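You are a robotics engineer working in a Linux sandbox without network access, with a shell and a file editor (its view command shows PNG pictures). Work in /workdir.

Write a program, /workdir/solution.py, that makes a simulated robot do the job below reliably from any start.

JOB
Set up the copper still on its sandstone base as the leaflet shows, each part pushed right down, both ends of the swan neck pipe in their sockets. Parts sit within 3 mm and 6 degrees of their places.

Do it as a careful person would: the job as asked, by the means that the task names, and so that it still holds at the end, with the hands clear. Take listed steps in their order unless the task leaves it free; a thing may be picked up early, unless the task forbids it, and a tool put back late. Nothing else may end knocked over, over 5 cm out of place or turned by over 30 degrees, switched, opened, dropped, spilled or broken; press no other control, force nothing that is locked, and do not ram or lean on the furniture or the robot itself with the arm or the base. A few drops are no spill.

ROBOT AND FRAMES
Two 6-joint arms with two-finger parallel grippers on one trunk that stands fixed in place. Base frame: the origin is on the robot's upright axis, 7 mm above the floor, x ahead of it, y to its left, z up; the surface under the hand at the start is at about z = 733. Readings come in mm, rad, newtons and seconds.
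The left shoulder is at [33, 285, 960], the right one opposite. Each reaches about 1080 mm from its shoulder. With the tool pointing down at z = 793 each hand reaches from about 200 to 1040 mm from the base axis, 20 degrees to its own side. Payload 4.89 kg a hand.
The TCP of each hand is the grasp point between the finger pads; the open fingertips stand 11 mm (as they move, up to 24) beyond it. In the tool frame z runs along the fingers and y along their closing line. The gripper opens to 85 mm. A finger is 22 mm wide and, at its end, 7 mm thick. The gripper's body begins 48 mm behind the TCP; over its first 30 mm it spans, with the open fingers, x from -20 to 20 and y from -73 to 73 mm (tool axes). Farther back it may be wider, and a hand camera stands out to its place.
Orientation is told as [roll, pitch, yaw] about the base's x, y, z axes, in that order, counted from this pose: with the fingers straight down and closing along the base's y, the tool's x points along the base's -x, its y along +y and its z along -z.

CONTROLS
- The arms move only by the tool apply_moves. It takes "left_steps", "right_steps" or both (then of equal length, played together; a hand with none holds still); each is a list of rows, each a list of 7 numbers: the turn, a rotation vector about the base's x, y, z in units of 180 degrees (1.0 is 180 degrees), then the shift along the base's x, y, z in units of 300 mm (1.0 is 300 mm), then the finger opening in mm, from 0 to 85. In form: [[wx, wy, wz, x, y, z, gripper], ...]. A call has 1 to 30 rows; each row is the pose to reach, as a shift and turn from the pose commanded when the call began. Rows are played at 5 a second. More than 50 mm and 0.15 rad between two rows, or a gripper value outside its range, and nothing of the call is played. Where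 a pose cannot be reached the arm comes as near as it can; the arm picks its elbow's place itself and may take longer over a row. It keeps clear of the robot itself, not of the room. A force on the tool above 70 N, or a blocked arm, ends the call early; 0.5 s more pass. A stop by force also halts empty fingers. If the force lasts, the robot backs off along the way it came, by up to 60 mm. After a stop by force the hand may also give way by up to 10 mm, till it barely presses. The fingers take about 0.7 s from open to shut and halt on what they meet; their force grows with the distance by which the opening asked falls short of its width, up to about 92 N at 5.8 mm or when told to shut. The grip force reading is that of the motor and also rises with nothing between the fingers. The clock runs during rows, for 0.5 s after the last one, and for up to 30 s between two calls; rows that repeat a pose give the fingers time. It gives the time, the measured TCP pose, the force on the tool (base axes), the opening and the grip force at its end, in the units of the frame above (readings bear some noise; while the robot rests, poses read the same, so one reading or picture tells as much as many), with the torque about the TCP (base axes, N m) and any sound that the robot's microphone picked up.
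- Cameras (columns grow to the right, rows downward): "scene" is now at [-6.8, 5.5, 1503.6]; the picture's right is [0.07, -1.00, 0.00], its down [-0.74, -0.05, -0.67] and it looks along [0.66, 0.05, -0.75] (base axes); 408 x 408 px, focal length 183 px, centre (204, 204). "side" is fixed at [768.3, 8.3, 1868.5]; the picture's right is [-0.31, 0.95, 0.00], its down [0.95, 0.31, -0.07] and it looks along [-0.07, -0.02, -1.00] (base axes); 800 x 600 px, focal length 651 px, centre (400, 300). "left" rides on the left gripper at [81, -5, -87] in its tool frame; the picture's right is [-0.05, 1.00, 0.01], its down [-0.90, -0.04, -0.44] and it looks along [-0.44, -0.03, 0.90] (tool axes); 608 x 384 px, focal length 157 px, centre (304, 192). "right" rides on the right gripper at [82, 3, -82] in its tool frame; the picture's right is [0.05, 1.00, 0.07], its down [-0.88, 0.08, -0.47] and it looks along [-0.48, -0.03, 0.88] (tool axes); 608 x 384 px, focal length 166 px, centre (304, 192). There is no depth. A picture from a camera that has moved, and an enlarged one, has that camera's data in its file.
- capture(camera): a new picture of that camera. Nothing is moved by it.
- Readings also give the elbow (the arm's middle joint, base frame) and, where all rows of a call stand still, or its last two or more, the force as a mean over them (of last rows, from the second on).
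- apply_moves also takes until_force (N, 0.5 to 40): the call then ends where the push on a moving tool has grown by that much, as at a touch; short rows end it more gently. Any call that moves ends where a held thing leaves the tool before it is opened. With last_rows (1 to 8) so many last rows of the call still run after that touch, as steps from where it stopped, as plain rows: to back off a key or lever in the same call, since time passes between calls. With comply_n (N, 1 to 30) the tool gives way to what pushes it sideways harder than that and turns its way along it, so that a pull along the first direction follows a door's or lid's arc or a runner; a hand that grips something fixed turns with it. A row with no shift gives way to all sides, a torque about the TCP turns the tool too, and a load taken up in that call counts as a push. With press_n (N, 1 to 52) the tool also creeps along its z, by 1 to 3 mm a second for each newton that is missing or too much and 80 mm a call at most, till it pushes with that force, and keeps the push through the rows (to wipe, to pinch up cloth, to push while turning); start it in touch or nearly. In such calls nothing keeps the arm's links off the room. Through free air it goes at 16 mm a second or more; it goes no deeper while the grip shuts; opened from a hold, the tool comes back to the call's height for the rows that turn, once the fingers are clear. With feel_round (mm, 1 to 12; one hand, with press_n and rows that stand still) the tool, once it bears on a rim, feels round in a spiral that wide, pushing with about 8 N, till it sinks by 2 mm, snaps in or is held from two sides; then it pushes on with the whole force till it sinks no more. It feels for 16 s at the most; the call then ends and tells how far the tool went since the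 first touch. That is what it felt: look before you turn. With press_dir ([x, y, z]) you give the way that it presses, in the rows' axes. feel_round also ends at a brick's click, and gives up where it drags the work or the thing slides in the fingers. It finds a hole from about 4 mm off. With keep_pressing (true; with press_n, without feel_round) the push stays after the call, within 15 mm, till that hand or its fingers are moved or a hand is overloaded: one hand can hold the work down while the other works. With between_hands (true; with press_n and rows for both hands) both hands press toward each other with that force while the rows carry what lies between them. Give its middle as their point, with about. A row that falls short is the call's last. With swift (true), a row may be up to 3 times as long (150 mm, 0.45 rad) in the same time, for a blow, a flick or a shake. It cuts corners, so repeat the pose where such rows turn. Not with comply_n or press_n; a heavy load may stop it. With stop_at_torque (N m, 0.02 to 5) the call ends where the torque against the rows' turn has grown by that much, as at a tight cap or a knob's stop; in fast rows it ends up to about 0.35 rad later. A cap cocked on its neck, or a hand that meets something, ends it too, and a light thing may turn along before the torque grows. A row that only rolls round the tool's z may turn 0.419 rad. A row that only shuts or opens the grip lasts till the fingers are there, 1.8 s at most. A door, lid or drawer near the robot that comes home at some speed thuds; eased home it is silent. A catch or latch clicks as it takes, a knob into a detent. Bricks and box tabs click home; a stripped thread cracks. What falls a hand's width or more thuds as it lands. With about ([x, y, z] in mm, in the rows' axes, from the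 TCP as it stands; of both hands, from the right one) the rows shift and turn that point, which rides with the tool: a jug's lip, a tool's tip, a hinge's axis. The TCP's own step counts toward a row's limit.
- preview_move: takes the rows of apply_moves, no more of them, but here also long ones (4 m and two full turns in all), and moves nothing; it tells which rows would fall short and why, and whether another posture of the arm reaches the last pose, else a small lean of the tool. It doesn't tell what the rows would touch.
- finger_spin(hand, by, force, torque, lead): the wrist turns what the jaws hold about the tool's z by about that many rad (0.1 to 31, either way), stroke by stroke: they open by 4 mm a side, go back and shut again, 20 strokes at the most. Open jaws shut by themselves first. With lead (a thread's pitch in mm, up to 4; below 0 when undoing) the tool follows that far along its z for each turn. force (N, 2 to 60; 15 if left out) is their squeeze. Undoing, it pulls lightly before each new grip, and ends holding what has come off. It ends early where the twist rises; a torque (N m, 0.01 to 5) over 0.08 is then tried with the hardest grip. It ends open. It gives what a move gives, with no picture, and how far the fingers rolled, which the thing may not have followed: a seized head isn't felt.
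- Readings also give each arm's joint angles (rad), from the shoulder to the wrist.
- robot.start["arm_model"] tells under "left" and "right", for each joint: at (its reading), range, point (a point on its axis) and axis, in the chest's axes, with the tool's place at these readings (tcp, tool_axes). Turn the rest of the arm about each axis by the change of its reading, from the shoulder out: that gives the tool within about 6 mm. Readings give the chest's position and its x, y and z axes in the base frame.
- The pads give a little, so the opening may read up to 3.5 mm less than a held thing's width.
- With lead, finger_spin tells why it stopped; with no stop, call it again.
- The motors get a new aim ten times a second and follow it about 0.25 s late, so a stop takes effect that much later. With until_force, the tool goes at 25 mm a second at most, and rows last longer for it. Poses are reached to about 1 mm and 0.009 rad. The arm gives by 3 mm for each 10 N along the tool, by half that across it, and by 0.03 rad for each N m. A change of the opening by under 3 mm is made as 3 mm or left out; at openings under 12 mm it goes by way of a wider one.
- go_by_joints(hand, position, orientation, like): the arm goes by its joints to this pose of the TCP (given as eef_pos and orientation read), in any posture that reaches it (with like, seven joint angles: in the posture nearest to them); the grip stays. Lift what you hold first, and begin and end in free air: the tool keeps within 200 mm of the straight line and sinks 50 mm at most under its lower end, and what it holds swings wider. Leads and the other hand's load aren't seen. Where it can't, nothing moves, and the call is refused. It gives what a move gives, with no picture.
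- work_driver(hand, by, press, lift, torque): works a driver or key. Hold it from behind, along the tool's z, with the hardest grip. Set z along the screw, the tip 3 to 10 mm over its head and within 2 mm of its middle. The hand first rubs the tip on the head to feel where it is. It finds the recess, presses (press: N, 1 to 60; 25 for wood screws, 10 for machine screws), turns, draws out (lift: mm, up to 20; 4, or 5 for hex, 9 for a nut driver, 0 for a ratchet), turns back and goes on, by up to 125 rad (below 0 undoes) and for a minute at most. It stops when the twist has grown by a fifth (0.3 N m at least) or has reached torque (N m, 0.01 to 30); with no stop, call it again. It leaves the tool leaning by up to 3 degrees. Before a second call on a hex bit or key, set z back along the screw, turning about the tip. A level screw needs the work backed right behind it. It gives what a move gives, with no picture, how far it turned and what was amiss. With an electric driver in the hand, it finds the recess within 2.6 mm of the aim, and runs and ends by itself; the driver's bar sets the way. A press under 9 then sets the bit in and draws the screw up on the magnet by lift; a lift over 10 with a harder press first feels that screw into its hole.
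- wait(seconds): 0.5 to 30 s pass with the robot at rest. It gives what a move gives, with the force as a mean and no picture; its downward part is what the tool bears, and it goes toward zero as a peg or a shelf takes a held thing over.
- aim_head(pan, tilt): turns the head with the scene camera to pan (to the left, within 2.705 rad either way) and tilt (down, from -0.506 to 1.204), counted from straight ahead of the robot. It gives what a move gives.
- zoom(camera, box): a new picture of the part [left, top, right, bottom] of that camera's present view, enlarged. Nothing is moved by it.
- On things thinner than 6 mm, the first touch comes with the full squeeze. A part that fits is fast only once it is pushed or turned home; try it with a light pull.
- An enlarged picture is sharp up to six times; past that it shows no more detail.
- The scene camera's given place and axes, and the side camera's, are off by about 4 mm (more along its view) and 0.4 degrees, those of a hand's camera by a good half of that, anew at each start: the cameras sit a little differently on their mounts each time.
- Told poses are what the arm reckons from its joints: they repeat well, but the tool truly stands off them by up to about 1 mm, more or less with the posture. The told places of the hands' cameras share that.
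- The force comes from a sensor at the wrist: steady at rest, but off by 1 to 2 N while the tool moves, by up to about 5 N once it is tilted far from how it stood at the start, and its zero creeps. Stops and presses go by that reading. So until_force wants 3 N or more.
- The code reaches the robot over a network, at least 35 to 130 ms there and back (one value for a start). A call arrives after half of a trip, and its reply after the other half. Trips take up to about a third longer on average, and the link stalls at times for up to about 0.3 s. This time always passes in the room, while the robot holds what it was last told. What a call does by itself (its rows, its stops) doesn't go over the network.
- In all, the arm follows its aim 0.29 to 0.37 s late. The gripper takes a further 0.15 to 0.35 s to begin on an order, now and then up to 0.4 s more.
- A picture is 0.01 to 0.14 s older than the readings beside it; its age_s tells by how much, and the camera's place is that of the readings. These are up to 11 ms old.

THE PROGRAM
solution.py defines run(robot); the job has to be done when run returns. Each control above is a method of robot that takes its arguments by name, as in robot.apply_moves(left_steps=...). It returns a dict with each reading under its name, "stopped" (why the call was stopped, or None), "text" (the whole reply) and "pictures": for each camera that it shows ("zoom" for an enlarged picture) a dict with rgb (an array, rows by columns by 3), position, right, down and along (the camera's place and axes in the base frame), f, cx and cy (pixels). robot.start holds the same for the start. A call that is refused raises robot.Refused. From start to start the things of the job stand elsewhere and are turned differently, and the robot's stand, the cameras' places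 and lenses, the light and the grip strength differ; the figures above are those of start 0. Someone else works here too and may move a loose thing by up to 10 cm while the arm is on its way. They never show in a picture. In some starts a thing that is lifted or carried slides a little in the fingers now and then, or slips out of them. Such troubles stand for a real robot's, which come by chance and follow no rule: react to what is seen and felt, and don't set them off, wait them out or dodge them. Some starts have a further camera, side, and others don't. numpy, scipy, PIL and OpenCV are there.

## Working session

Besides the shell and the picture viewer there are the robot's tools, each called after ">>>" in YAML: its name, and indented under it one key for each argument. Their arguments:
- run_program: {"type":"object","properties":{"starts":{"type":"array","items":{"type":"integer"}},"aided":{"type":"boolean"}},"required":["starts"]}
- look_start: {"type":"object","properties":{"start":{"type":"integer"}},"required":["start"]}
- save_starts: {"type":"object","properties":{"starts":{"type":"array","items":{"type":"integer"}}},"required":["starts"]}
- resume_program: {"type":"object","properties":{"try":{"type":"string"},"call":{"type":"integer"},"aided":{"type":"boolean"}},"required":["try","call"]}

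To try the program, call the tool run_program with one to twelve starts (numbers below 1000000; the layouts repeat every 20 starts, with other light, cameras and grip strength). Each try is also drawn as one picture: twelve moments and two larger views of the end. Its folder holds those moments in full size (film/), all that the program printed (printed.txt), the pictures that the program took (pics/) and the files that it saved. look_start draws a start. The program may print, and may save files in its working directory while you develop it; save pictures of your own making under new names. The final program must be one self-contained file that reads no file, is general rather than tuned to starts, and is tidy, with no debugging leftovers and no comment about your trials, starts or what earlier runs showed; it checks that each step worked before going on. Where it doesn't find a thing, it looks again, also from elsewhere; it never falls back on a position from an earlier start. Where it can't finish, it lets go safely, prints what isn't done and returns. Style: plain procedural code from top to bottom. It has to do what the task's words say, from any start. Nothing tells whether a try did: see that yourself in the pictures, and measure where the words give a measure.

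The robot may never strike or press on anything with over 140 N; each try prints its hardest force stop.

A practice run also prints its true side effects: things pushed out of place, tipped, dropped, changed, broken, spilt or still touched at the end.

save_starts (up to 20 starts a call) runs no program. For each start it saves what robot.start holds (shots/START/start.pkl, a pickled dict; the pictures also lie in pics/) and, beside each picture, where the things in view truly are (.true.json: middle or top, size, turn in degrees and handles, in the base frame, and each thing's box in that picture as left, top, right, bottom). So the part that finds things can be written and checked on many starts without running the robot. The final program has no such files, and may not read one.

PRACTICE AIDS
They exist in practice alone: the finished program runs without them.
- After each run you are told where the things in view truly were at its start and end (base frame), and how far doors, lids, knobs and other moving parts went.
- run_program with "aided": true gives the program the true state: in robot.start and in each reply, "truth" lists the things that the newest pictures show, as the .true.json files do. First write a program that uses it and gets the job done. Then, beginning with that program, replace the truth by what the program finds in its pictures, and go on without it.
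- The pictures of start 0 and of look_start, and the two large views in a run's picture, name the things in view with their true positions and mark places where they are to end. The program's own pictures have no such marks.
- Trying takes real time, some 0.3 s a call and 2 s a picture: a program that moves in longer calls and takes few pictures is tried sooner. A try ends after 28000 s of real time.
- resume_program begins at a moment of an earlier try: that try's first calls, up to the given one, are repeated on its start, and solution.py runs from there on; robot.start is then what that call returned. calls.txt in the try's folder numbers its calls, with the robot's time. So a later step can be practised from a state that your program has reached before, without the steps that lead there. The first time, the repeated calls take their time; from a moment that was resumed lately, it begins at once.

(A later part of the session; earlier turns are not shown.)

```bash
cd /workdir; cat src/i_job.py
```

```text
# ---------------------------------------------------------------- choosing a grip

HOVER = 90

# The sides from which the parts that aren't round may be taken: a cost, the tool's yaw, and how much higher it grips.
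SIDES = {"pipe": [(0, 0, 0), (0, np.pi, 0)],
         "bracket": [(0, 0, 0), (3, np.pi, 0), (15, np.pi / 2, 5), (15, -np.pi / 2, 5), (25, 0, -12), (25, np.pi, -12)]}


def seat_of(job, name):
    """Where a part is to end: in the mouths that take it, as near to its place on the base as their play allows."""
    place, things = place_of(job, name), job["things"]
    mouths = [apply(things[host][0], job["scale"] * np.array(point)) for host, point in PARTS[name]["mouths"].items()]
    x, y, _ = mouths[-1] - mouths[0]
    yaw = np.arctan2(y, x) if len(mouths) > 1 else yaw_of(place)
    off = (np.mean(mouths, axis=0) - place[:3, 3]) * [1, 1, 0]
    return make_pose(place[:3, 3] + unit(off) * max(np.linalg.norm(off) - 0.5 * is_round(name), 0), yaw)


def off_place(job, name, pose):
    """How far, sideways, the middle of a part at this pose is from where it belongs on the base."""
    middle = [0, 0, extent(SHAPES[name])[0][2] * job["scale"]]
    return (apply(pose, middle) - place_of(job, name)[:3, 3]) * [1, 1, 0]


def pipe_sleeve(job):
    """The pose of the pipe's sleeve in the pipe's frame, with x along it."""
    return nudge(np.eye(4), [0, 0, 82.6 * job["scale"]], [0, 0.127, 0])


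def places_in_seat(job, hand, name):
    """The poses in which a part may be put in, each with its cost."""
    return [(0, nudge(seat_of(job, name), about=[0, 0, spin])) for spin in (SPINS if is_round(name) else [0])]


def places_aside(job, hand, name):
    """The poses in which a part may be set down, each with its cost: upright, lying more handily, or as it hangs."""
    spots = np.array([(x, y * hand["side"], job["table"]) for x in range(420, 761, 30) for y in range(-150, 451, 30)])
    free = obstacles(job, name).query(spots)[0]
    spot = spots[np.argmin(np.linalg.norm(spots - middle_of(job, name), axis=1) - 8 * np.minimum(free, 130))]
    tilts, lying = ((0, 17, -17), 90) if is_round(name) else ((0, -45, -65), 195)
    places = [(abs(tilt) / 2, pose) for tilt in tilts for pose in lying_poses(job, name, spot, tilt)]
    if name == "pipe":
        places = [(0, in_holder(job))]
    elif tilt_of(job["things"][name][0]) > 1:
        places += [(70 + 30 * pose[0, 2], pose) for pose in lying_poses(job, name, spot, lying)]
    if hand["holds"]:
        hanging = raised(tool_pose(spot, 0), 35) @ hand["load"]
        places.append((200, raised(hanging, max(3 - over_table(job, name, hanging), 0))))
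    return places


def places_between(job, hand, name):
    """The poses in which a hand may hold the pipe out, with its top leaning toward the other hand."""
    middle = [480, 0, job["table"] + 330]
    leaning = [nudge(make_pose(middle, yaw), about=[hand["side"] * np.pi / 4, 0, 0]) for yaw in (0, 0.4, -0.4)]
    return [(cost, nudge(pose, about=[0, 0, spin]) @ np.linalg.inv(pipe_sleeve(job)))
            for cost, pose in zip((0, 2, 2), leaning) for spin in (0, np.pi)]


def top_grips(job, name):
    """Yields the ways to hold a part by its sides: a cost, the tool's pose in the part's frame, and the width held."""
    tips, width = PARTS[name]["tips"] * job["scale"], PARTS[name]["width"] * job["scale"]
    tilt = tilt_of(job["things"][name][0])
    leans = sorted((lean for lean in np.arange(-2.5, 2.6, 0.25) if abs(lean) <= 0.75 + tilt), key=abs)
    for extra, overlap in [(0, 9), (30, 3.5)] if tilt > 0.45 else [(0, 9)]:
        for lean in leans:
            for cost, spin, higher in SIDES.get(name, [(0, 0, 0)]):
                pivot = tool_pose([0, 0, tips + higher + 9 * abs(np.cos(lean)) + 11 * abs(np.sin(lean))], spin)
                pivot = nudge(pivot, about=[0, lean, 0])
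                yield cost + extra, nudge(pivot, [0, 0, overlap - finger_reach(width)]), width


def cross_grips(job, name):
    """Like top_grips, for the pipe when it lies flat: across its tube, leaving the sleeve free."""
    width = 8.8 * job["scale"]
    for lean, overlap in ((0, 6), (0.25, 3.4), (-0.25, 3.4)):
        for along in (43, -43):
            for roll, spin in ((0.5, 0), (0.5, 1), (-0.5, 0), (-0.5, 1)):
                pivot = nudge(pipe_sleeve(job), [along, 0, 0], [roll * np.pi, 0, 0])
                pivot = nudge(nudge(pivot, about=[0, 0, spin * np.pi]), about=[0, lean, 0])
                yield 20 * abs(lean), nudge(pivot, [0, 0, overlap * job["scale"] - finger_reach(width)]), width


def peek_pose(name, tool):
    """A pose above and beside this one, from which the camera sees past the held part to its seat."""
    lean = tool[2, 0]
    shift = (60 + 150 * lean, 35, 75) if name == "pipe" else (45 + 60 * lean, 0, PARTS[name]["depth"] + 55)
    return make_pose(turn([0, 0, yaw_of(tool)]) @ shift) @ tool


def effort(job, room, hand, tool, above, opening):
    """What it costs a hand to come to a tool pose by way of the pose above. A camera that hangs low sees little."""
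    lean = np.pi - tilt_of(tool)
    cost = 5 * lean + max(strain(hand, tool), strain(hand, above)) if lean < 1.2 else np.inf
    if cost < np.inf:
        cost += crowding(job, room, hand, tool, min(opening, 85)) + 20 * max(-tool[2, 0] - 0.3, 0)
        cost += 0.25 * abs(posture(hand, tool)[1] - posture(hand, hand["aim"])[1])
        cost += 10 * sum(alike(tool, other) or alike(above, other) for other in hand["failed"])
    return cost


def best_place(job, room, hand, name, load, width, places):
    """The least cost of bringing a part so held to one of the places, and that place's number."""
    tools = [(cost, pose @ np.linalg.inv(load)) for cost, pose in places]
    costs = [cost + effort(job, room, hand, tool, peek_pose(name, tool), width + 14) for cost, tool in tools]
    return min(costs), int(np.argmin(costs))


def best_grip(job, name, grips_for, places_for):
    """The easiest way for a free hand to take a part and bring it to a place: hand, tool pose, load and width."""
    pose, room = job["things"][name][0], obstacles(job, name)
    spins = [0] if not is_round(name) else SPINS if abs(pose[2, 2]) > 0.9 else SPINS[abs(np.sin(SPINS)) < 0.3]
    least, best = np.inf, None
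    for hand in job["hands"].values():
        places = places_for(job, hand, name)
        for extra, grip, width in [] if hand["holds"] else grips_for(job, name):
            tools = [nudge(pose, about=[0, 0, spin]) @ grip for spin in spins]
            costs = [effort(job, room, hand, tool, raised(tool, HOVER), width + 20) + distance(hand["aim"], tool) / 600
                     for tool in tools]
            cost, load = extra + min(costs), np.linalg.inv(grip)
            if cost < least:
                cost += best_place(job, room, hand, name, load, width, places)[0]
            if cost < least:
                least, best = cost, (hand, tools[np.argmin(costs)], load, width)
    if best is None:
        raise RuntimeError(f"no hand can take the {name} where it is to go")
    return best


def choose_place(job, hand, places_for):
    """The number of the easiest place for the held part."""
    name = hand["holds"]
    places = places_for(job, hand, name)
    cost, number = best_place(job, obstacles(job, name), hand, name, hand["load"], hand["held_width"], places)
    if cost == np.inf:
        raise RuntimeError(f"the {name} can't be put down as it is held")
    return number


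# ---------------------------------------------------------------- taking and letting go

def marker_of(job, name):
    """The thing by which a part is found."""
    return "holder" if name == "pipe" and job["pipe in holder"] else name


def forget(job, name):
    """Notes that a thing is not where it was thought to be."""
    job["empty"].append(middle_of(job, name))
    del job["things"][name]


def look_before_taking(job, hand, name):
    """Finds a part and its neighbours anew from above. Tells whether the part is there."""
    name = marker_of(job, name)
    view = look(job, hand, spots_of(job, name), 125)
    if not refind(job, view, name, 150):
        forget(job, name)
        return False
    for other in list(job["things"]):
        loose = other not in (name, "leaflet", "pipe", *job["seated"])
        if loose and in_picture(view, project(view, spots_of(job, other))).mean() > 0.8:
            refind(job, view, other, 0, SURE)
    job["empty"].clear()
    return True


def look_afresh(job, name):
    """Has the nearest hand that can look at a part do so. Forgets where the part was unless that shows it."""
    middle = middle_of(job, marker_of(job, name))
    for hand in sorted(job["hands"].values(), key=lambda hand: -hand["side"] * middle[1]):
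        tool = viewpoint(job, hand, middle, 150)
        if tool is not None:
            make_way(job, hand)
            travel(job, hand, tool)
            look_before_taking(job, hand, name)
            return
    forget(job, marker_of(job, name))


def look_between_fingers(job, hand, name):
    """Checks that a part is just where the open fingers expect it and, if it has fallen, the way up it seemed."""
    view = covered(job, look(job, hand, spots_of(job, name), 15), name)
    view, freedom = (without_still(job, view), ANY_POSE) if name in job["fallen"] else (view, CLOSE_UP)
    shape, scale = SHAPES[name], job["scale"]
    score, pose, size = track(view, shape, job["things"][name][0], scale, freedom, 2)
    middle = extent(shape)[0] * scale
    rivals = [[pose]]
    if name in job["fallen"]:
        rivals += [[nudge(nudge(pose, middle, [np.pi, 0, 0]), -middle)], resting_poses(job, name, apply(pose, middle))]
    rival = best_of(search(view, shape, poses, scale, 24, 1.5, freedom) for poses in rivals)
    if score < np.clip(rival[0] - 0.1, FAINT, SURE + 0.04):
        if rival[0] > LIKELY:
            put(job, name, rival[1])
        job["pipe in holder"] &= not (name == "pipe" and name in job["fallen"])
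        raise RuntimeError(f"the {name} is not between the fingers")
    job["things"][name] = (pose, size)


def back_off(job, hand):
    """Draws the open fingers back along their length and then upward."""
    back = nudge(hand["aim"], [0, 0, -36])
    go(job, hand, line(hand["aim"], back, 12) + line(back, raised(back, 25)))


def close_on(job, hand, name, load, width):
    """Shuts the fingers and checks that they hold the part. The hand's load is the part's pose in the tool frame."""
    set_fingers(job, hand, 0)
    if not max(width - 6, 3) < hand["width"] < width + 3:
        hand["failed"].append(hand["aim"])
        set_fingers(job, hand, min(width + 20, 85))
        back_off(job, hand)
        raise RuntimeError(f"the fingers didn't close on the {name}")
    hand.update(holds=name, load=load, held_width=width, misses=0)


def take(job, name, grips_for, places_for):
    """Picks a part up so that it can go to one of its places. Gives the hand that holds it."""
    hand, grip, load, width = best_grip(job, name, grips_for, places_for)
    for _ in range(4):
        make_way(job, hand)
        hand["opening"] = min(width + 20, 85)
        travel(job, hand, raised(grip, HOVER))
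        if not look_before_taking(job, hand, name):
            hand["failed"].append(grip)
            raise RuntimeError(f"the {name} is not where it was")
        hand, grip, load, width = best_grip(job, name, grips_for, places_for)
        if sideways(hand["aim"], grip) < 40:
            break
    else:
        raise RuntimeError(f"the {name} doesn't stay in one place")
    come_down(job, hand, at_height(grip, max(spots_of(job, name)[:, 2].max() + 24, grip[2, 3] + 20)))
    if lower(job, hand, grip[2, 3], 8, 4) and hand["tool"][2, 3] > grip[2, 3] + 3:
        hand["failed"].append(grip)
        raise RuntimeError(f"the fingers met something on their way down to the {name}")
    look_between_fingers(job, hand, name)
    higher = (job["things"][name][0] - hand["tool"] @ load)[2, 3]
    if higher > 2:
        ease(job, hand, raised(hand["aim"], higher))
    load[[0, 2], 3] = (np.linalg.inv(hand["tool"]) @ job["things"][name][0])[[0, 2], 3]
    close_on(job, hand, name, load, width)
    job["pipe in holder"] &= name != "pipe"
    ease(job, hand, raised(hand["aim"], 24))
    return hand


def release(job, hand):
    name = hand["holds"]
    job["things"][name] = (hand["tool"] @ hand["load"], job["things"][name][1])
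    job["fallen"].add(name)
    hand["holds"] = None
    set_fingers(job, hand, hand["held_width"] + 14)
    back_off(job, hand)


def hand_over(job, giver):
    """Passes the pipe to the other hand, which takes it by its sleeve. Gives that hand."""
    make_way(job, giver)
    place = places_between(job, giver, "pipe")[choose_place(job, giver, places_between)][1]
    travel(job, giver, place @ np.linalg.inv(giver["load"]))
    check_load(job, giver, look(job, giver, held_spots(job, giver), 20))
    taker, grip, load, width = best_grip(job, "pipe", top_grips, places_in_seat)
    taker["opening"] = width + 20
    travel(job, taker, nudge(grip, [0, 0, -HOVER]))
    ease(job, taker, grip)
    close_on(job, taker, "pipe", load, width)
    release(job, giver)
    make_way(job, taker)
    return taker


# ---------------------------------------------------------------- checking

def held_spots(job, hand):
    return apply(hand["tool"] @ hand["load"], SHAPES[hand["holds"]]["spots"] * job["scale"])


def held_across(hand):
    return abs(hand["load"][2, 1]) > 0.7


def between_pads(job, hand, pose):
    """Whether the held part, at this pose, would reach in between the finger pads."""
    x, _, z = apply(np.linalg.inv(hand["tool"]) @ pose, SHAPES[hand["holds"]]["spots"] * job["scale"]).T
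    return ((abs(x) < 11) & (abs(finger_reach(hand["width"]) - 20 - z) < 20)).any()


def check_load(job, hand, view, pipe_freedom=ROLLED_IN_HAND):
    """Finds how the part now lies in the fingers, in which it may have slid, swung and rolled."""
    name, tool = hand["holds"], hand["tool"]
    shape, size, pose = SHAPES[name], job["things"][name][1], tool @ hand["load"]
    edge_on = name == "pipe" and not held_across(hand)
    views = paired(job, hand, view, pose) if edge_on else [view]
    freedom = IN_HAND if edge_on and len(views) == 1 else ASKEW_IN_HAND
    near = IN_HAND if name != "pipe" else pipe_freedom if len(views) > 1 else freedom
    slid = kept = track(views[0], shape, pose, size, near, len(views), tool)
    rounds = [(each, [0, 0.42, 0], (0, 20), 14) for each in views]
    rounds += [(each, 0.3 * hand["load"][:3, 0], (0,), 10) for each in views[1:]]
    for each, most, depths, span in rounds + [(views[-1], [0, 0.12, 0], (0,), 6)]:
        poses = [nudge(tool, [0, 0, depth], share * np.array(most)) @ np.linalg.inv(tool) @ slid[1]
                 for depth in depths for share in np.linspace(-1, 1, 13)]
        found = search(each, shape, poses, size, span, span / 12, freedom, tool)
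        if found[0] > slid[0] and between_pads(job, hand, found[1]):
            slid = found
    score, pose, _ = slid if slid[0] > kept[0] + 0.06 / max(hand["misses"], 1) else kept
    if score < FAINT:
        raise RuntimeError(f"the {name} doesn't show in the fingers")
    hand["load"], job["things"][name] = np.linalg.inv(tool) @ pose, (pose, size)


def shows_base(job, view):
    return bare_share(covered(job, view, "base"), SHAPES["base"], *job["things"]["base"]) > 0.15


def check_base(job, hand):
    """Finds the base anew, and what the hand holds. Gives the view."""
    points = np.r_[spots_of(job, "base"), held_spots(job, hand)] if hand["holds"] else spots_of(job, "base")
    for margin, span, least in ((20, 0, LIKELY), (130, 150, DIM)):
        view = look(job, hand, points, margin)
        if hand["holds"]:
            check_load(job, hand, view)
        if shows_base(job, view) and refind(job, view, "base", span, least):
            return view
    raise RuntimeError("the base doesn't show where it was")


def base_has_moved(job, hand):
    """Finds the base anew if it is in sight, and tells whether it has gone further than a push may drag it."""
    put(job, hand["holds"], hand["tool"] @ hand["load"])
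    before, view = job["things"]["base"][0], look(job, hand, spots_of(job, "base"), 40)
    found = not shows_base(job, view) or refind(job, view, "base", 150)
    return not found or distance(before, job["things"]["base"][0]) > 7


def check_seated(job, hand, view, name):
    """Whether a part is in its seat, as far as a hand's view shows. Notes that, and just where it is."""
    shape, seat, scale = SHAPES[name], seat_of(job, name), job["scale"]
    view, pose = covered(job, view, name), at_height(job["things"][name][0], seat[2, 3])
    if name in job["seated"] and bare_share(view, shape, pose, scale) < 0.25:
        return True
    view = paired(job, hand, view, pose)[0] if name == "pipe" else view
    score, pose, _ = best_of([track(view, shape, pose, scale, IN_SEAT, 1.5),
                              search(view, shape, [pose, seat], scale, 5, 1, IN_SEAT)])
    if score > FAINT and distance(pose, seat) < 4 and tilt_of(pose) < 0.09:
        job["things"][name] = (pose, scale)
        job["seated"].add(name)
    else:
        job["seated"].discard(name)
    return name in job["seated"]


def still_seated(job, hand, name):
    """Goes to look whether a part that was put in is still in its seat. Tells None if the hand can't get there."""
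    tool = viewpoint(job, hand, middle_of(job, name), 120)
    if tool is None:
        return None
    travel(job, hand, tool)
    check_base(job, hand)
    return check_seated(job, hand, look(job, hand, spots_of(job, name), 20), name)


def inspect(job, hand):
    """Looks at the topmost part on each side of the still, and on down as long as they are out of their seats."""
    for stack in (("dome", "column", "pot", "stove", "burner"), ("cooler", "bracket", "flask")):
        for name in stack:
            if name in job["seated"] and still_seated(job, hand, name):
                break


def check_placed(job, hand, name):
    """Checks that a part that was let go is in its seat and near its place, and with the pipe the two that it joins."""
    if not check_seated(job, hand, look(job, hand, spots_of(job, name), 20), name):
        raise RuntimeError(f"the {name} doesn't sit right")
    joined = list(PARTS[name]["mouths"]) if name == "pipe" else []
    for other in joined:
        still_seated(job, hand, other)
        job["seated"].add(other)
    off, worst = max((np.linalg.norm(off_place(job, each, job["things"][each][0])), each) for each in [name] + joined)
    if off > (2.5 if job["attempts"][name] <= 5 else 3):
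        job["seated"].discard(name)
        raise RuntimeError(f"the {worst} sits {off:.1f} mm off its place")


# ---------------------------------------------------------------- putting a part in

def descend(job, hand, goal, height):
    """Comes down to this height over goal: by touch from where the fingers could hit the part if it slipped out."""
    name = hand["holds"]
    safe = (2 * extent(SHAPES[name])[1][2] - PARTS[name]["tips"]) * job["scale"] + 10
    come_down(job, hand, raised(goal, max(safe, height + 5)))
    if lower(job, hand, goal[2, 3] + height, 8, 4):
        raise RuntimeError(f"the {name} slipped out or met something on its way down")


def push_home(job, hand, goal):
    """Lowers the held part gently, feels its way in, and then pushes it. Gives how far it stays over its goal."""
    name, height, seat = hand["holds"], goal[2, 3], goal @ hand["load"]
    for force in (4, 6, 9):
        lower(job, hand, height - 4 - force, force, 1.5)
        if hand["tool"][2, 3] < height + 2:
            break
    else:
        feel_in(job, hand)
    for force in (15, 30) if hand["tool"][2, 3] < height + PARTS[name]["depth"] - 3 else ():
        if not lower(job, hand, height - 6 - 0.6 * force, force, 2):
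            # Either the fingers have slid down the part, or nothing bears it.
            ease(job, hand, at_height(hand["aim"], hand["tool"][2, 3]))
            check_load(job, hand, look(job, hand, held_spots(job, hand), 15), FIRM_IN_HAND)
            if (hand["tool"] @ hand["load"])[2, 3] < seat[2, 3] - 5:
                raise RuntimeError(f"the {name} met nothing in its seat")
        if hand["tool"][2, 3] < height + 1.5:
            break
    return hand["tool"][2, 3] - height


def centre(job, hand, aimed):
    """Slides the held part within the play of its seat, and of those below it, to its place.

    Of the way that the hand had to feel from the pose aimed at, half is put down to how the part lies in the fingers.
    """
    name, base = hand["holds"], job["things"]["base"][0]
    pose = make_pose((aimed - hand["tool"])[:3, 3] * [0.5, 0.5, 0]) @ hand["tool"] @ hand["load"]
    shift = TOWARD_POST.get(name, 0) * base[:3, 1] - off_place(job, name, pose)
    twist = wrap(yaw_of(base) - yaw_of(pose)) * (name == "pipe")
    goal = make_pose(shift) @ nudge(pose, about=[0, 0, twist]) @ np.linalg.inv(pose) @ hand["aim"]
    if name == "pipe" or (is_round(name) and np.linalg.norm(shift) > 0.5):
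        ease(job, hand, raised(goal, 0.3), 0.7)


def insert(job, hand):
    """Brings the held part to its seat and pushes it right down."""
    name = hand["holds"]
    entry = PARTS[name]["depth"] * job["scale"] + 12
    number = choose_place(job, hand, places_in_seat)

    def goal():
        return places_in_seat(job, hand, name)[number][1] @ np.linalg.inv(hand["load"])

    travel(job, hand, peek_pose(name, goal()))
    view = check_base(job, hand)
    for host in PARTS[name]["mouths"]:
        if host != "base" and not (check_seated(job, hand, view, host) or still_seated(job, hand, host)):
            raise RuntimeError(f"the {host} doesn't show in its seat")
    descend(job, hand, goal(), entry)
    check_load(job, hand, look(job, hand, held_spots(job, hand), 15), FIRM_IN_HAND)
    ease(job, hand, raised(goal(), entry - 6))
    aimed = goal()
    high = push_home(job, hand, aimed)
    if high > 2.8 or base_has_moved(job, hand):
        ease(job, hand, raised(hand["aim"], entry), 5)
        raise RuntimeError(f"the {name} stops {high:.0f} mm short of its seat" if high > 2.8 else "the base has moved")
    centre(job, hand, aimed)


def set_down(job, hand):
    """Sets the held part down on a free spot of the table, or the pipe in its holder."""
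    name = hand["holds"]
    cost, place = places_aside(job, hand, name)[choose_place(job, hand, places_aside)]
    travel(job, hand, raised(place, HOVER) @ np.linalg.inv(hand["load"]))
    try:
        check_load(job, hand, look(job, hand, held_spots(job, hand), 15))
    except RuntimeError as trouble:
        print(f"Trouble: {trouble}.")
    goal = place @ np.linalg.inv(hand["load"])
    come_down(job, hand, raised(goal, HOVER))
    if not lower(job, hand, goal[2, 3] + 25, 8, 4):
        if name == "pipe" and cost == 0:
            job["pipe in holder"] = push_home(job, hand, goal) < 2
        else:
            lower(job, hand, goal[2, 3] - 20, 5, 3)
    release(job, hand)


# ---------------------------------------------------------------- the job

def loaded_hand(job):
    """The hand that still has a part between its fingers, if any. After a slip, the still is looked over."""
    for hand in job["hands"].values():
        name = hand["holds"]
        if name:
            set_fingers(job, hand, 0)
            if hand["width"] > 3:
                return hand
            hand["holds"], seat = None, place_of(job, name)
            job["fallen"].add(name)
            job["things"][name] = (seat, job["scale"])
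            if sideways(hand["tool"] @ hand["load"], seat) > 20:
                del job["things"][name]
            make_way(job, hand)
            inspect(job, hand)
    return None


def can_take(job, name, grips_for, places_for):
    try:
        return bool(best_grip(job, name, grips_for, places_for))
    except RuntimeError:
        return False


def make_room(job, name, grips_for, places_for):
    """If a part lies too close to another for the fingers, sets that one aside."""
    others = set(PARTS) & set(job["things"]) - {name, "pipe", *job["seated"]}
    near = sorted((np.linalg.norm(middle_of(job, other) - middle_of(job, name)), other) for other in others)
    if near and near[0][0] < 130 and not can_take(job, name, grips_for, places_for):
        set_down(job, take(job, near[0][1], top_grips, places_aside))


def fetch(job, name):
    """Takes a part from wherever it now is, and first stands it on a free spot if need be. Gives the hand."""
    if marker_of(job, name) in job["things"] and job["attempts"][name] > 2:
        look_afresh(job, name)
    if marker_of(job, name) not in job["things"]:
        find_lost(job, marker_of(job, name))
    if name == "pipe" and tilt_of(job["things"][name][0]) > 0.8:
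        make_room(job, name, cross_grips, places_between)
        return take(job, name, cross_grips, places_between)
    for _ in range(3):
        if name == "pipe" or tilt_of(job["things"][name][0]) < 0.45 and can_take(job, name, top_grips, places_in_seat):
            break
        make_room(job, name, top_grips, places_aside)
        set_down(job, take(job, name, top_grips, places_aside))
    return take(job, name, top_grips, places_in_seat)


def install(job, name):
    """One attempt to put a part in its seat. After several in vain, the arms begin afresh and dare tighter grips."""
    job["leeway"] = 3 if job["attempts"][name] > 5 else 0
    hand = loaded_hand(job)
    if hand:
        hand["failed"].append(hand["aim"])
    if job["attempts"][name] % 4 == 0:
        make_way(job, None)
    if hand and (hand["holds"] != name or hand["misses"] >= 3):
        set_down(job, hand)
    if not hand or not hand["holds"]:
        hand = fetch(job, name)
    hand["misses"] += 1
    if held_across(hand):
        hand = hand_over(job, hand)
    insert(job, hand)
    release(job, hand)
    check_placed(job, hand, name)


def assemble(job):
    """Puts in the first part that is missing, again and again."""
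    while job["seated"] != set(PARTS):
        name = next(name for name in PARTS if name not in job["seated"])
        job["attempts"][name] += 1
        if job["attempts"][name] > 12:
            raise RuntimeError(f"the {name} won't go in")
        try:
            install(job, name)
        except RuntimeError as trouble:
            print(f"Trouble: {trouble}.")


def clear_hands(job):
    hand = loaded_hand(job)
    if hand:
        set_down(job, hand)
    make_way(job, None)


def begin(robot):
    """All that the program knows, in one dict; things maps a name to a pose and a scale."""
    job = {"robot": robot, "hands": {"left": {"side": 1}, "right": {"side": -1}}, "things": {}, "seated": set(),
           "fallen": set(), "table": 740.0, "scale": 1.0, "pipe in holder": True, "empty": [], "leeway": 0,
           "attempts": dict.fromkeys(PARTS, 0)}
    note(job, robot.start)
    for name, hand in job["hands"].items():
        picture = robot.start["pictures"][name]
        lens = dict(make_view(picture), gains=colour_gains(picture))
        hand.update(name=name, aim=hand["tool"], opening=85, holds=None, failed=[], lens=lens,
                    mount=np.linalg.inv(hand["tool"]) @ lens["pose"])
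    robot.aim_head(pan=0.0, tilt=0.82)
    job["head"] = make_view(robot.capture(camera="scene")["pictures"]["scene"])
    return job


def run(robot):
    job = begin(robot)
    for stages in ((learn_scene, assemble), (clear_hands,)):
        try:
            for stage in stages:
                stage(job)
        except (RuntimeError, robot.Refused) as trouble:
            print(f"Stopped: {trouble}.")
    missing = [name for name in PARTS if name not in job["seated"]]
    print("Not done: " + ", ".join(missing) if missing else "The still is set up.")
```

```bash
cd /workdir; cat src/a_head.py | head -120; cat src/h_look.py
```

```text
"""Sets up the copper still in the order of its leaflet.

Every thing has a small mesh (mm, at scale 1). Its outline is searched for in the pictures and then
fitted to their edges. Poses are 4 x 4 matrices in the base frame.
"""
import cv2
import numpy as np
from scipy.spatial import cKDTree
from scipy.spatial.transform import Rotation


# ---------------------------------------------------------------- poses

def make_pose(place, yaw=0.0):
    pose = np.eye(4)
    pose[:3, :3] = turn([0, 0, yaw])
    pose[:3, 3] = place
    return pose


def turn(vector):
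    return Rotation.from_rotvec(vector).as_matrix()


def turn_between(a, b):
    return Rotation.from_matrix(b[:3, :3] @ a[:3, :3].T).as_rotvec()


def apply(pose, points):
    return np.asarray(points, float) @ pose[:3, :3].T + pose[:3, 3]


def yaw_of(pose):
    """Heading of a thing or of a tool that points down; both have their y to the left at zero."""
    return np.arctan2(-pose[0, 1], pose[1, 1])


def tilt_of(pose):
    return np.arccos(np.clip(pose[2, 2], -1, 1))


def wrap(angle):
    return (angle + np.pi) % (2 * np.pi) - np.pi


def unit(vectors):
    return vectors / (np.linalg.norm(vectors, axis=-1, keepdims=True) + 1e-12)


def nudge(pose, shift=(0, 0, 0), about=(0, 0, 0)):
    """The pose shifted along and turned about its own axes."""
    change = make_pose(shift)
    change[:3, :3] = turn(about)
    return pose @ change


def raised(pose, height):
    return make_pose([0, 0, height]) @ pose


def at_height(pose, height):
    return raised(pose, height - pose[2, 3])


def distance(a, b):
    return np.linalg.norm(a[:3, 3] - b[:3, 3])


def sideways(a, b):
    return np.linalg.norm(a[:2, 3] - b[:2, 3])


def alike(a, b):
    return sideways(a, b) < 15 and np.linalg.norm(turn_between(a, b)) < 0.3


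def tool_pose(place, yaw):
    """The tool pointing straight down."""
    return make_pose(place, yaw) @ np.diag([-1.0, 1.0, -1.0, 1.0])



# ---------------------------------------------------------------- looking

def finger_faces(opening):
    """What the gripper hides from a camera, in the tool frame."""
    tip, pad = finger_reach(opening), opening / 2
    finger = [(pad + 7, 11.5, 7.3, tip - 40, tip + 0.5), (pad + 18, 15, 15, -45, tip - 35),
              (pad + 22, 20, 22, -80, -36)]
    fingers = [box(0, side * y, *size) for y, *size in finger for side in (1, -1)]
    return np.concatenate([box(0, 0, 20, 40, -80, -53), *fingers])


def enlarged(job, name, camera, points, margin):
    """An enlarged view of these points and margin mm around them."""
    size = np.array(camera["rgb"].shape[1::-1])
    around = points[::7, None] + margin * np.r_[camera["pose"][:3, :2].T, -camera["pose"][:3, :2].T]
    pixels = np.clip(project(camera, around), 0, size)
    low, high = pixels.min((0, 1)), pixels.max((0, 1))
    half = size / 2 * max(((high - low) / size).max(), 0.17)
    middle = np.clip((low + high) / 2, half, size - half)
    frame = np.r_[middle - half, middle + half].round().astype(int).tolist()
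    return make_view(balanced(job["robot"].zoom(camera=name, box=frame)["pictures"]["zoom"], camera["gains"]))


def look(job, hand, points, margin):
    """A close view of these points by a hand's camera."""
    camera = dict(hand["lens"], pose=hand["tool"] @ hand["mount"])
    view = enlarged(job, hand["name"], camera, points, margin)
    return dict(view, pose=camera["pose"], tool=hand["tool"], cover=apply(hand["tool"], finger_faces(hand["width"])))


def align_head(job, view, name, span, freedom):
    """Corrects the pose of the head's camera, and of its view, to agree with the hands on where a thing is."""
    pose, scale = job["things"][name]
    view["pose"] = job["head"]["pose"]
    score, seen, _ = search(covered(job, view, name), SHAPES[name], [pose], scale, span, span / 15, freedom)
    if score > LIKELY:
        view["pose"] = job["head"]["pose"] = pose @ np.linalg.inv(seen) @ view["pose"]


def head_close_up(job, hand, points):
    """A close view, by the head's camera, of these points near a hand."""
    balls = [lathe([(0, z - r), (r, z - r / 2), (r, z + r / 2), (0, z + r)], x, y, 8)
             for x, y, z, r in robot_balls(hand, hand["tool"], hand["width"]) if r > 25]
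    view = enlarged(job, "scene", job["head"], points, 60)
    view["cover"] = np.concatenate([apply(hand["tool"], finger_faces(hand["width"])), *balls])
    for name in ("cooler", "dome"):
        if name in job["things"]:
            align_head(job, view, name, 8, SHIFTED)
    return dict(view, pose=job["head"]["pose"])


def paired(job, hand, view, pose):
    """A hand's view of the pipe, which shows it edge on, and the head's, each with the other as its partner."""
    other = covered(job, head_close_up(job, hand, apply(pose, SHAPES["pipe"]["spots"] * job["scale"])), "pipe")
    if bare_share(other, SHAPES["pipe"], pose, job["scale"]) < 0.2:
        return [view]
    view, other = dict(view, play=0.05), dict(other, play=0.15)
    return [dict(view, partners=[other]), dict(other, partners=[view])]


def head_picture(job):
    """A sharp picture of the whole table, joined from six enlarged ones."""
    make_way(job, None)
    centre = job["head"]["centre"] + 0.5
    side = 2 * int(min(0.265 * job["head"]["f"], centre[0] / 3))
    left, top = int(centre[0] - 1.5 * side), int(centre[1] - side)
    tiles = [[job["robot"].zoom(camera="scene", box=[x, y, x + side, y + side])["pictures"]["zoom"]
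              for x in range(left, left + 3 * side, side)] for y in (top, top + side)]
    picture = dict(tiles[0][0], rgb=np.vstack([np.hstack([tile["rgb"] for tile in row]) for row in tiles]))
    return balanced(picture, job["head"].setdefault("gains", colour_gains(picture)))


def viewpoint(job, hand, target, height, spin=0.0, lean=0.0, aside=0.0):
    """A clear tool pose within reach from which the camera looks down on target, or None."""
    x, y, _ = target - shoulder_of(hand)
    room = obstacles(job, hand["holds"])
    for more in (0, 0.15, 0.3, 0.45, -0.2):
        upright = nudge(make_pose(target, np.arctan2(y, x)), about=[0, -lean - more, 0])
        tool = nudge(upright @ tool_pose([0, 0, height], spin), [-45, aside, 0])
        tool[2, 3] = clear_height(job, room, hand, tool)
        if strain(hand, tool) < 1.5:
            return tool
    return None


def covered(job, view, *shown):
    """The view with all other known things counted among what hides those shown."""
    faces = [apply(pose, SHAPES[name]["faces"] * scale) for name, (pose, scale) in job["things"].items()
             if name not in (*shown, "leaflet") and in_picture(view, project(view, spots_of(job, name))).any()]
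    return dict(view, cover=np.concatenate([view["cover"], *faces]))


def without_still(job, view):
    """The view with the edges of the base and the seated parts played down, as they could pass for a fallen part's."""
    counts, loose = view["counts"].copy(), set(job["things"]) - {"base", *job["seated"]}
    for name in ("base", *job["seated"]):
        pose, scale = job["things"][name]
        pixels = outline_in_view(covered(job, view, name, *loose), SHAPES[name], pose, scale, 2000)[1]
        radius = max(2, int(view["f"] / distance(view["pose"], pose)))
        for pixel in pixels.round().astype(int).tolist():
            cv2.circle(counts, pixel, radius, 0, -1)
    return dict(view, counts=counts, edges=view["edges"] * (0.4 + 0.6 * counts[..., None]))


def riders_of(job, name):
    """The things that go along when this one is moved."""
    return {"base": job["seated"], "holder": ["pipe"] if job["pipe in holder"] else []}.get(name, [])


def place_of(job, name):
    """Where a part belongs on the base."""
    part = PARTS[name]
    return nudge(job["things"]["base"][0], job["scale"] * np.array(part["place"]), [0, 0, part["yaw"] or 0])


def in_holder(job):
    """The pose of the pipe when it stands in its holder."""
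    return raised(job["things"]["holder"][0], 14 * job["scale"])


def put(job, name, pose):
    """Notes where a thing now is, and with it those that ride on it."""
    things = job["things"]
    before, size = things.get(name, (pose, job["scale"]))
    things[name] = (pose, size)
    for rider in riders_of(job, name):
        put(job, rider, in_holder(job) if name == "holder" else pose @ np.linalg.inv(before) @ things[rider][0])


def is_round(name):
    return name in PARTS and PARTS[name]["yaw"] is None


def middle_of(job, name):
    pose, scale = job["things"][name]
    return apply(pose, extent(SHAPES[name])[0] * scale)


def over_table(job, name, pose):
    """How high over the table the lowest point of a thing is at this pose."""
    return apply(pose, SHAPES[name]["faces"] * job["scale"])[..., 2].min() - job["table"]


def standing_poses(job, name, place):
    yaws = np.radians([0] if is_round(name) else range(0, 360, 6))
    return [make_pose([*place[:2], job["table"]], yaw) for yaw in yaws]


def lying_poses(job, name, place, tilt):
    """A part on the table at this tilt (degrees), in steps all the way round."""
    about = np.radians([tilt, 0, 0] if name == "pipe" else [0, tilt, 0])
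    pose = nudge(nudge(np.eye(4), about=about), -extent(SHAPES[name])[0] * job["scale"])
    pose = raised(pose, -over_table(job, name, pose))
    return [make_pose([*place[:2], 0], yaw) @ pose for yaw in np.radians(range(0, 360, 15 if is_round(name) else 6))]


def resting_poses(job, name, place):
    """The ways in which a thing may rest on the table."""
    tilts = PARTS[name]["tilts"] if name in job["fallen"] else ()
    lying = [pose for tilt in tilts for pose in lying_poses(job, name, place, tilt)]
    return lying if name == "pipe" else standing_poses(job, name, place) + lying


def find_on_base(job, view, name, taken):
    """Looks for a fallen part on the base, where a round one may also lean on a ring."""
    place = middle_of(job, "base")
    leaning = [pose for tilt in (20, 45, 70) if is_round(name) for pose in lying_poses(job, name, place, tilt)]
    poses = [raised(pose, 20 * job["scale"]) for pose in resting_poses(job, name, place) + leaning]
    return find(view, SHAPES[name], poses, job["scale"], 170, ANY_POSE, 6, taken, 1.3)


def find_at_home(job, view, name):
    """Looks for a fallen part in its seat, where it may stand high or cocked, and for the pipe also in its holder."""
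    shape, middle, findings = SHAPES[name], extent(SHAPES[name])[0] * job["scale"], []
    cocked = [turn([0, 0, yaw]) @ [0, tilt, 0] for tilt in (0.25, 0.5, 0.75, 1) for yaw in SPINS]
    for home in [place_of(job, name)] + ([in_holder(job)] if name == "pipe" else []):
        if all(np.linalg.norm(apply(home, middle) - place) > 30 for place in job["empty"]):
            poses = [raised(home, height) for height in range(0, 16, 3)]
            poses += [nudge(nudge(raised(home, 5), middle, about), -middle) for about in cocked]
            findings.append(discounted(view, shape, search(view, shape, poses, job["scale"], 15, 1.5, ANY_POSE)))
    return best_of(findings)


def settled(job, view, name, pose):
    """A fallen part's pose, moved along the line of sight onto the table or the base, if it is about that high."""
    ray = pose[:3, 3] - view["pose"][:3, 3]
    x, y, _ = apply(np.linalg.inv(job["things"]["base"][0]) @ pose, extent(SHAPES[name])[0]) / job["scale"]
    high = over_table(job, name, pose) - (20 * job["scale"] if abs(x) < 135 and abs(y) < 75 else 0)
    if high < 0.04 * np.linalg.norm(ray):
        pose = make_pose(-high * ray / ray[2]) @ pose
    if is_round(name):
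        pose = nudge(pose, about=[0, 0, np.arctan2(pose[2, 1], pose[2, 0])])
    return pose


def with_riders(job, view, name, found):
    """A finding judged anew, with the things that ride on the one found counted among what hides it there."""
    if found[1] is None or not riders_of(job, name):
        return found
    trial = dict(job, things=dict(job["things"]))
    put(trial, name, found[1])
    return track(covered(trial, view, name), SHAPES[name], found[1], job["scale"], STANDING, 2)


def refind(job, view, name, span, least=DIM):
    """Looks for a thing where it was and then within span of that. Notes its pose and tells whether it was found."""
    shape, scale, group = SHAPES[name], job["scale"], (name, *riders_of(job, name))
    view, freedom = (without_still(job, view), ANY_POSE) if name in job["fallen"] else (view, STANDING)
    bare, found, place = covered(job, view, *group), best_of([]), [700, 0]
    if name in job["things"]:
        pose, place = job["things"][name][0], middle_of(job, name)
        found = track(covered(job, view, name), shape, pose, scale, freedom, 2)
        if found[0] < SURE:
            found = best_of([found, with_riders(job, view, name, search(bare, shape, [pose], scale, 24, 2, freedom))])
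    if span and name in job["fallen"]:
        found = likelier(found, find_at_home(job, bare, name))
    taken = [middle_of(job, other) for other in job["things"] if other not in group] + job["empty"]
    if span and found[0] < SURE:
        moved = find(bare, shape, resting_poses(job, name, place), scale, span, freedom, 8, taken)
        found = likelier(found, with_riders(job, view, name, moved))
    if span and found[0] < SURE and name in job["fallen"]:
        found = likelier(found, find_on_base(job, bare, name, taken))
    if found[0] < least:
        return False
    put(job, name, settled(job, view, name, found[1]) if name in job["fallen"] else found[1])
    return True


def find_leaflet(job, picture):
    """Finds the leaflet by its rim, with the print painted over."""
    paper = (likeness(make_view(picture)["hsv"], "paper") > 0.5).astype(np.uint8)
    rgb = picture["rgb"].copy()
    for contour in cv2.findContours(paper, cv2.RETR_EXTERNAL, cv2.CHAIN_APPROX_SIMPLE)[0]:
        cv2.fillConvexPoly(rgb, cv2.convexHull(contour), (255, 250, 235))
    view, poses = make_view(dict(picture, rgb=rgb)), standing_poses(job, "leaflet", [700, 0])[10:21]
    score, pose, scale = best_of(find(view, SHAPES["leaflet"], poses, size, 750, ANY_SIZE, 3) for size in SIZES)
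    if score > 0.4:
        job["things"]["leaflet"] = (pose, scale)


def views_from_above(job):
    """Yields views of the table, piece by piece, from the hands' cameras."""
    for hand in job["hands"].values():
        make_way(job, hand)
        for x, y in ((480, 340), (480, 90), (820, 90), (820, 340)):
            target = np.array([x, y * hand["side"], job["table"]])
            tool = viewpoint(job, hand, target, 400)
            if tool is not None and not hand["holds"]:
                travel(job, hand, tool)
                yield look(job, hand, target[None], 280)


def find_base(job, view):
    poses = standing_poses(job, "base", [700, 0])
    score, pose, scale = best_of(find(view, SHAPES["base"], poses, size, 750, ANY_SIZE, 3) for size in SIZES)
    if score > LIKELY:
        job["things"]["base"], job["scale"] = (pose, scale), scale
    return score > LIKELY


def adjust(job, hand, views, height_known):
    """Adjusts the base's pose and size and the camera's mount until the views agree. Gives the poorest match."""
    (pose, scale), shape, mount = job["things"]["base"], SHAPES["base"], hand["mount"]
    height, size = (0.1, 0.0005) if height_known else (20, 0.1)
    stiffness = 1 / np.r_[20, 20, height, 1e-6, 1e-6, 0.3, size, [2] * 3, [0.003] * 3, [0.2] * 3 * len(views)] ** 2
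    gone = np.zeros(len(stiffness))
    for reach in np.geomspace(8, 0.5, 14):
        matrix, pull = np.diag(stiffness), -stiffness * gone
        for number, view in enumerate(views):
            own = slice(13 + 3 * number, 16 + 3 * number)
            view["pose"] = make_pose(gone[own]) @ view["tool"] @ mount
            points, gradient, offsets, weights = edge_equations(view, shape, pose, scale, reach, 400)
            rows = np.zeros((len(points), len(gone)))
            rows[:, :7] = motion_rows(pose, points, gradient)
            rows[:, 7:13] = -motion_rows(view["pose"], points, gradient)[:, :6]
            rows[:, own] = -gradient
            matrix += rows.T @ (rows * weights[:, None])
            pull += rows.T @ (weights * offsets)
        step = np.linalg.solve(matrix, pull)
        gone += step
        pose, scale = nudge(pose, step[:3], step[3:6]), scale * (1 + step[6])
        mount = nudge(mount, step[7:10], step[10:13])
    return min(match(view, shape, pose, scale) for view in views), pose, scale, mount


def calibrate(job, hand, height_known):
    """Looks at the base from four sides to learn its size, the table's height and how the camera sits on the hand."""
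    make_way(job, hand)
    for _ in range(3):
        views = []
        for stance in ((1.4, 0, 60), (0, 0.55, -90), (0, 0.55, 90), (-1.4, 0, -60)):
            tool = viewpoint(job, hand, apply(job["things"]["base"][0], [0, 0, 20]), 165, *stance)
            if tool is not None:
                travel(job, hand, tool)
                views.append(look(job, hand, spots_of(job, "base"), 25))
                if not refind(job, views[-1], "base", 0, LIKELY):
                    refind(job, look(job, hand, spots_of(job, "base"), 130), "base", 150)
        if len(views) >= 3:
            score, pose, scale, mount = adjust(job, hand, views, height_known)
            if score > LIKELY:
                job["things"]["base"], hand["mount"] = (pose, scale), mount
                job.update(scale=scale, table=pose[2, 3])
                return
    raise RuntimeError(f"the {hand['name']} camera's views of the base don't agree")


def survey(job, view, names):
    """Finds the named things anywhere on the table: in this view, and those that it doesn't show from above."""
    missing = [name for name in names if not refind(job, view, name, 750)]
    for view in views_from_above(job) if missing else []:
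        missing = [name for name in missing if not refind(job, view, name, 750)]
        if not missing:
            break
    return missing


def head_view(job, picture):
    view = make_view(picture)
    align_head(job, view, "base", 30, HEAD_ASKEW)
    return view


def find_lost(job, name):
    """Looks all over the table for a thing, upright or not."""
    job["fallen"] |= {name} & set(PARTS)
    if survey(job, head_view(job, head_picture(job)), [name]):
        job["empty"].clear()
        raise RuntimeError(f"the {name} is nowhere to be seen")


def learn_scene(job):
    """Finds the base, calibrates both hands on it, and finds the rest."""
    picture = head_picture(job)
    find_leaflet(job, picture)
    if not find_base(job, make_view(picture)) and not any(find_base(job, view) for view in views_from_above(job)):
        raise RuntimeError("the base is nowhere to be seen")
    for number, hand in enumerate(job["hands"].values()):
        calibrate(job, hand, number > 0)
    picture = head_picture(job)
    find_leaflet(job, picture)
    names = ["holder", "pot", "cooler", "dome", "column", "burner", "stove", "bracket", "flask"]
    survey(job, head_view(job, picture), names)
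```

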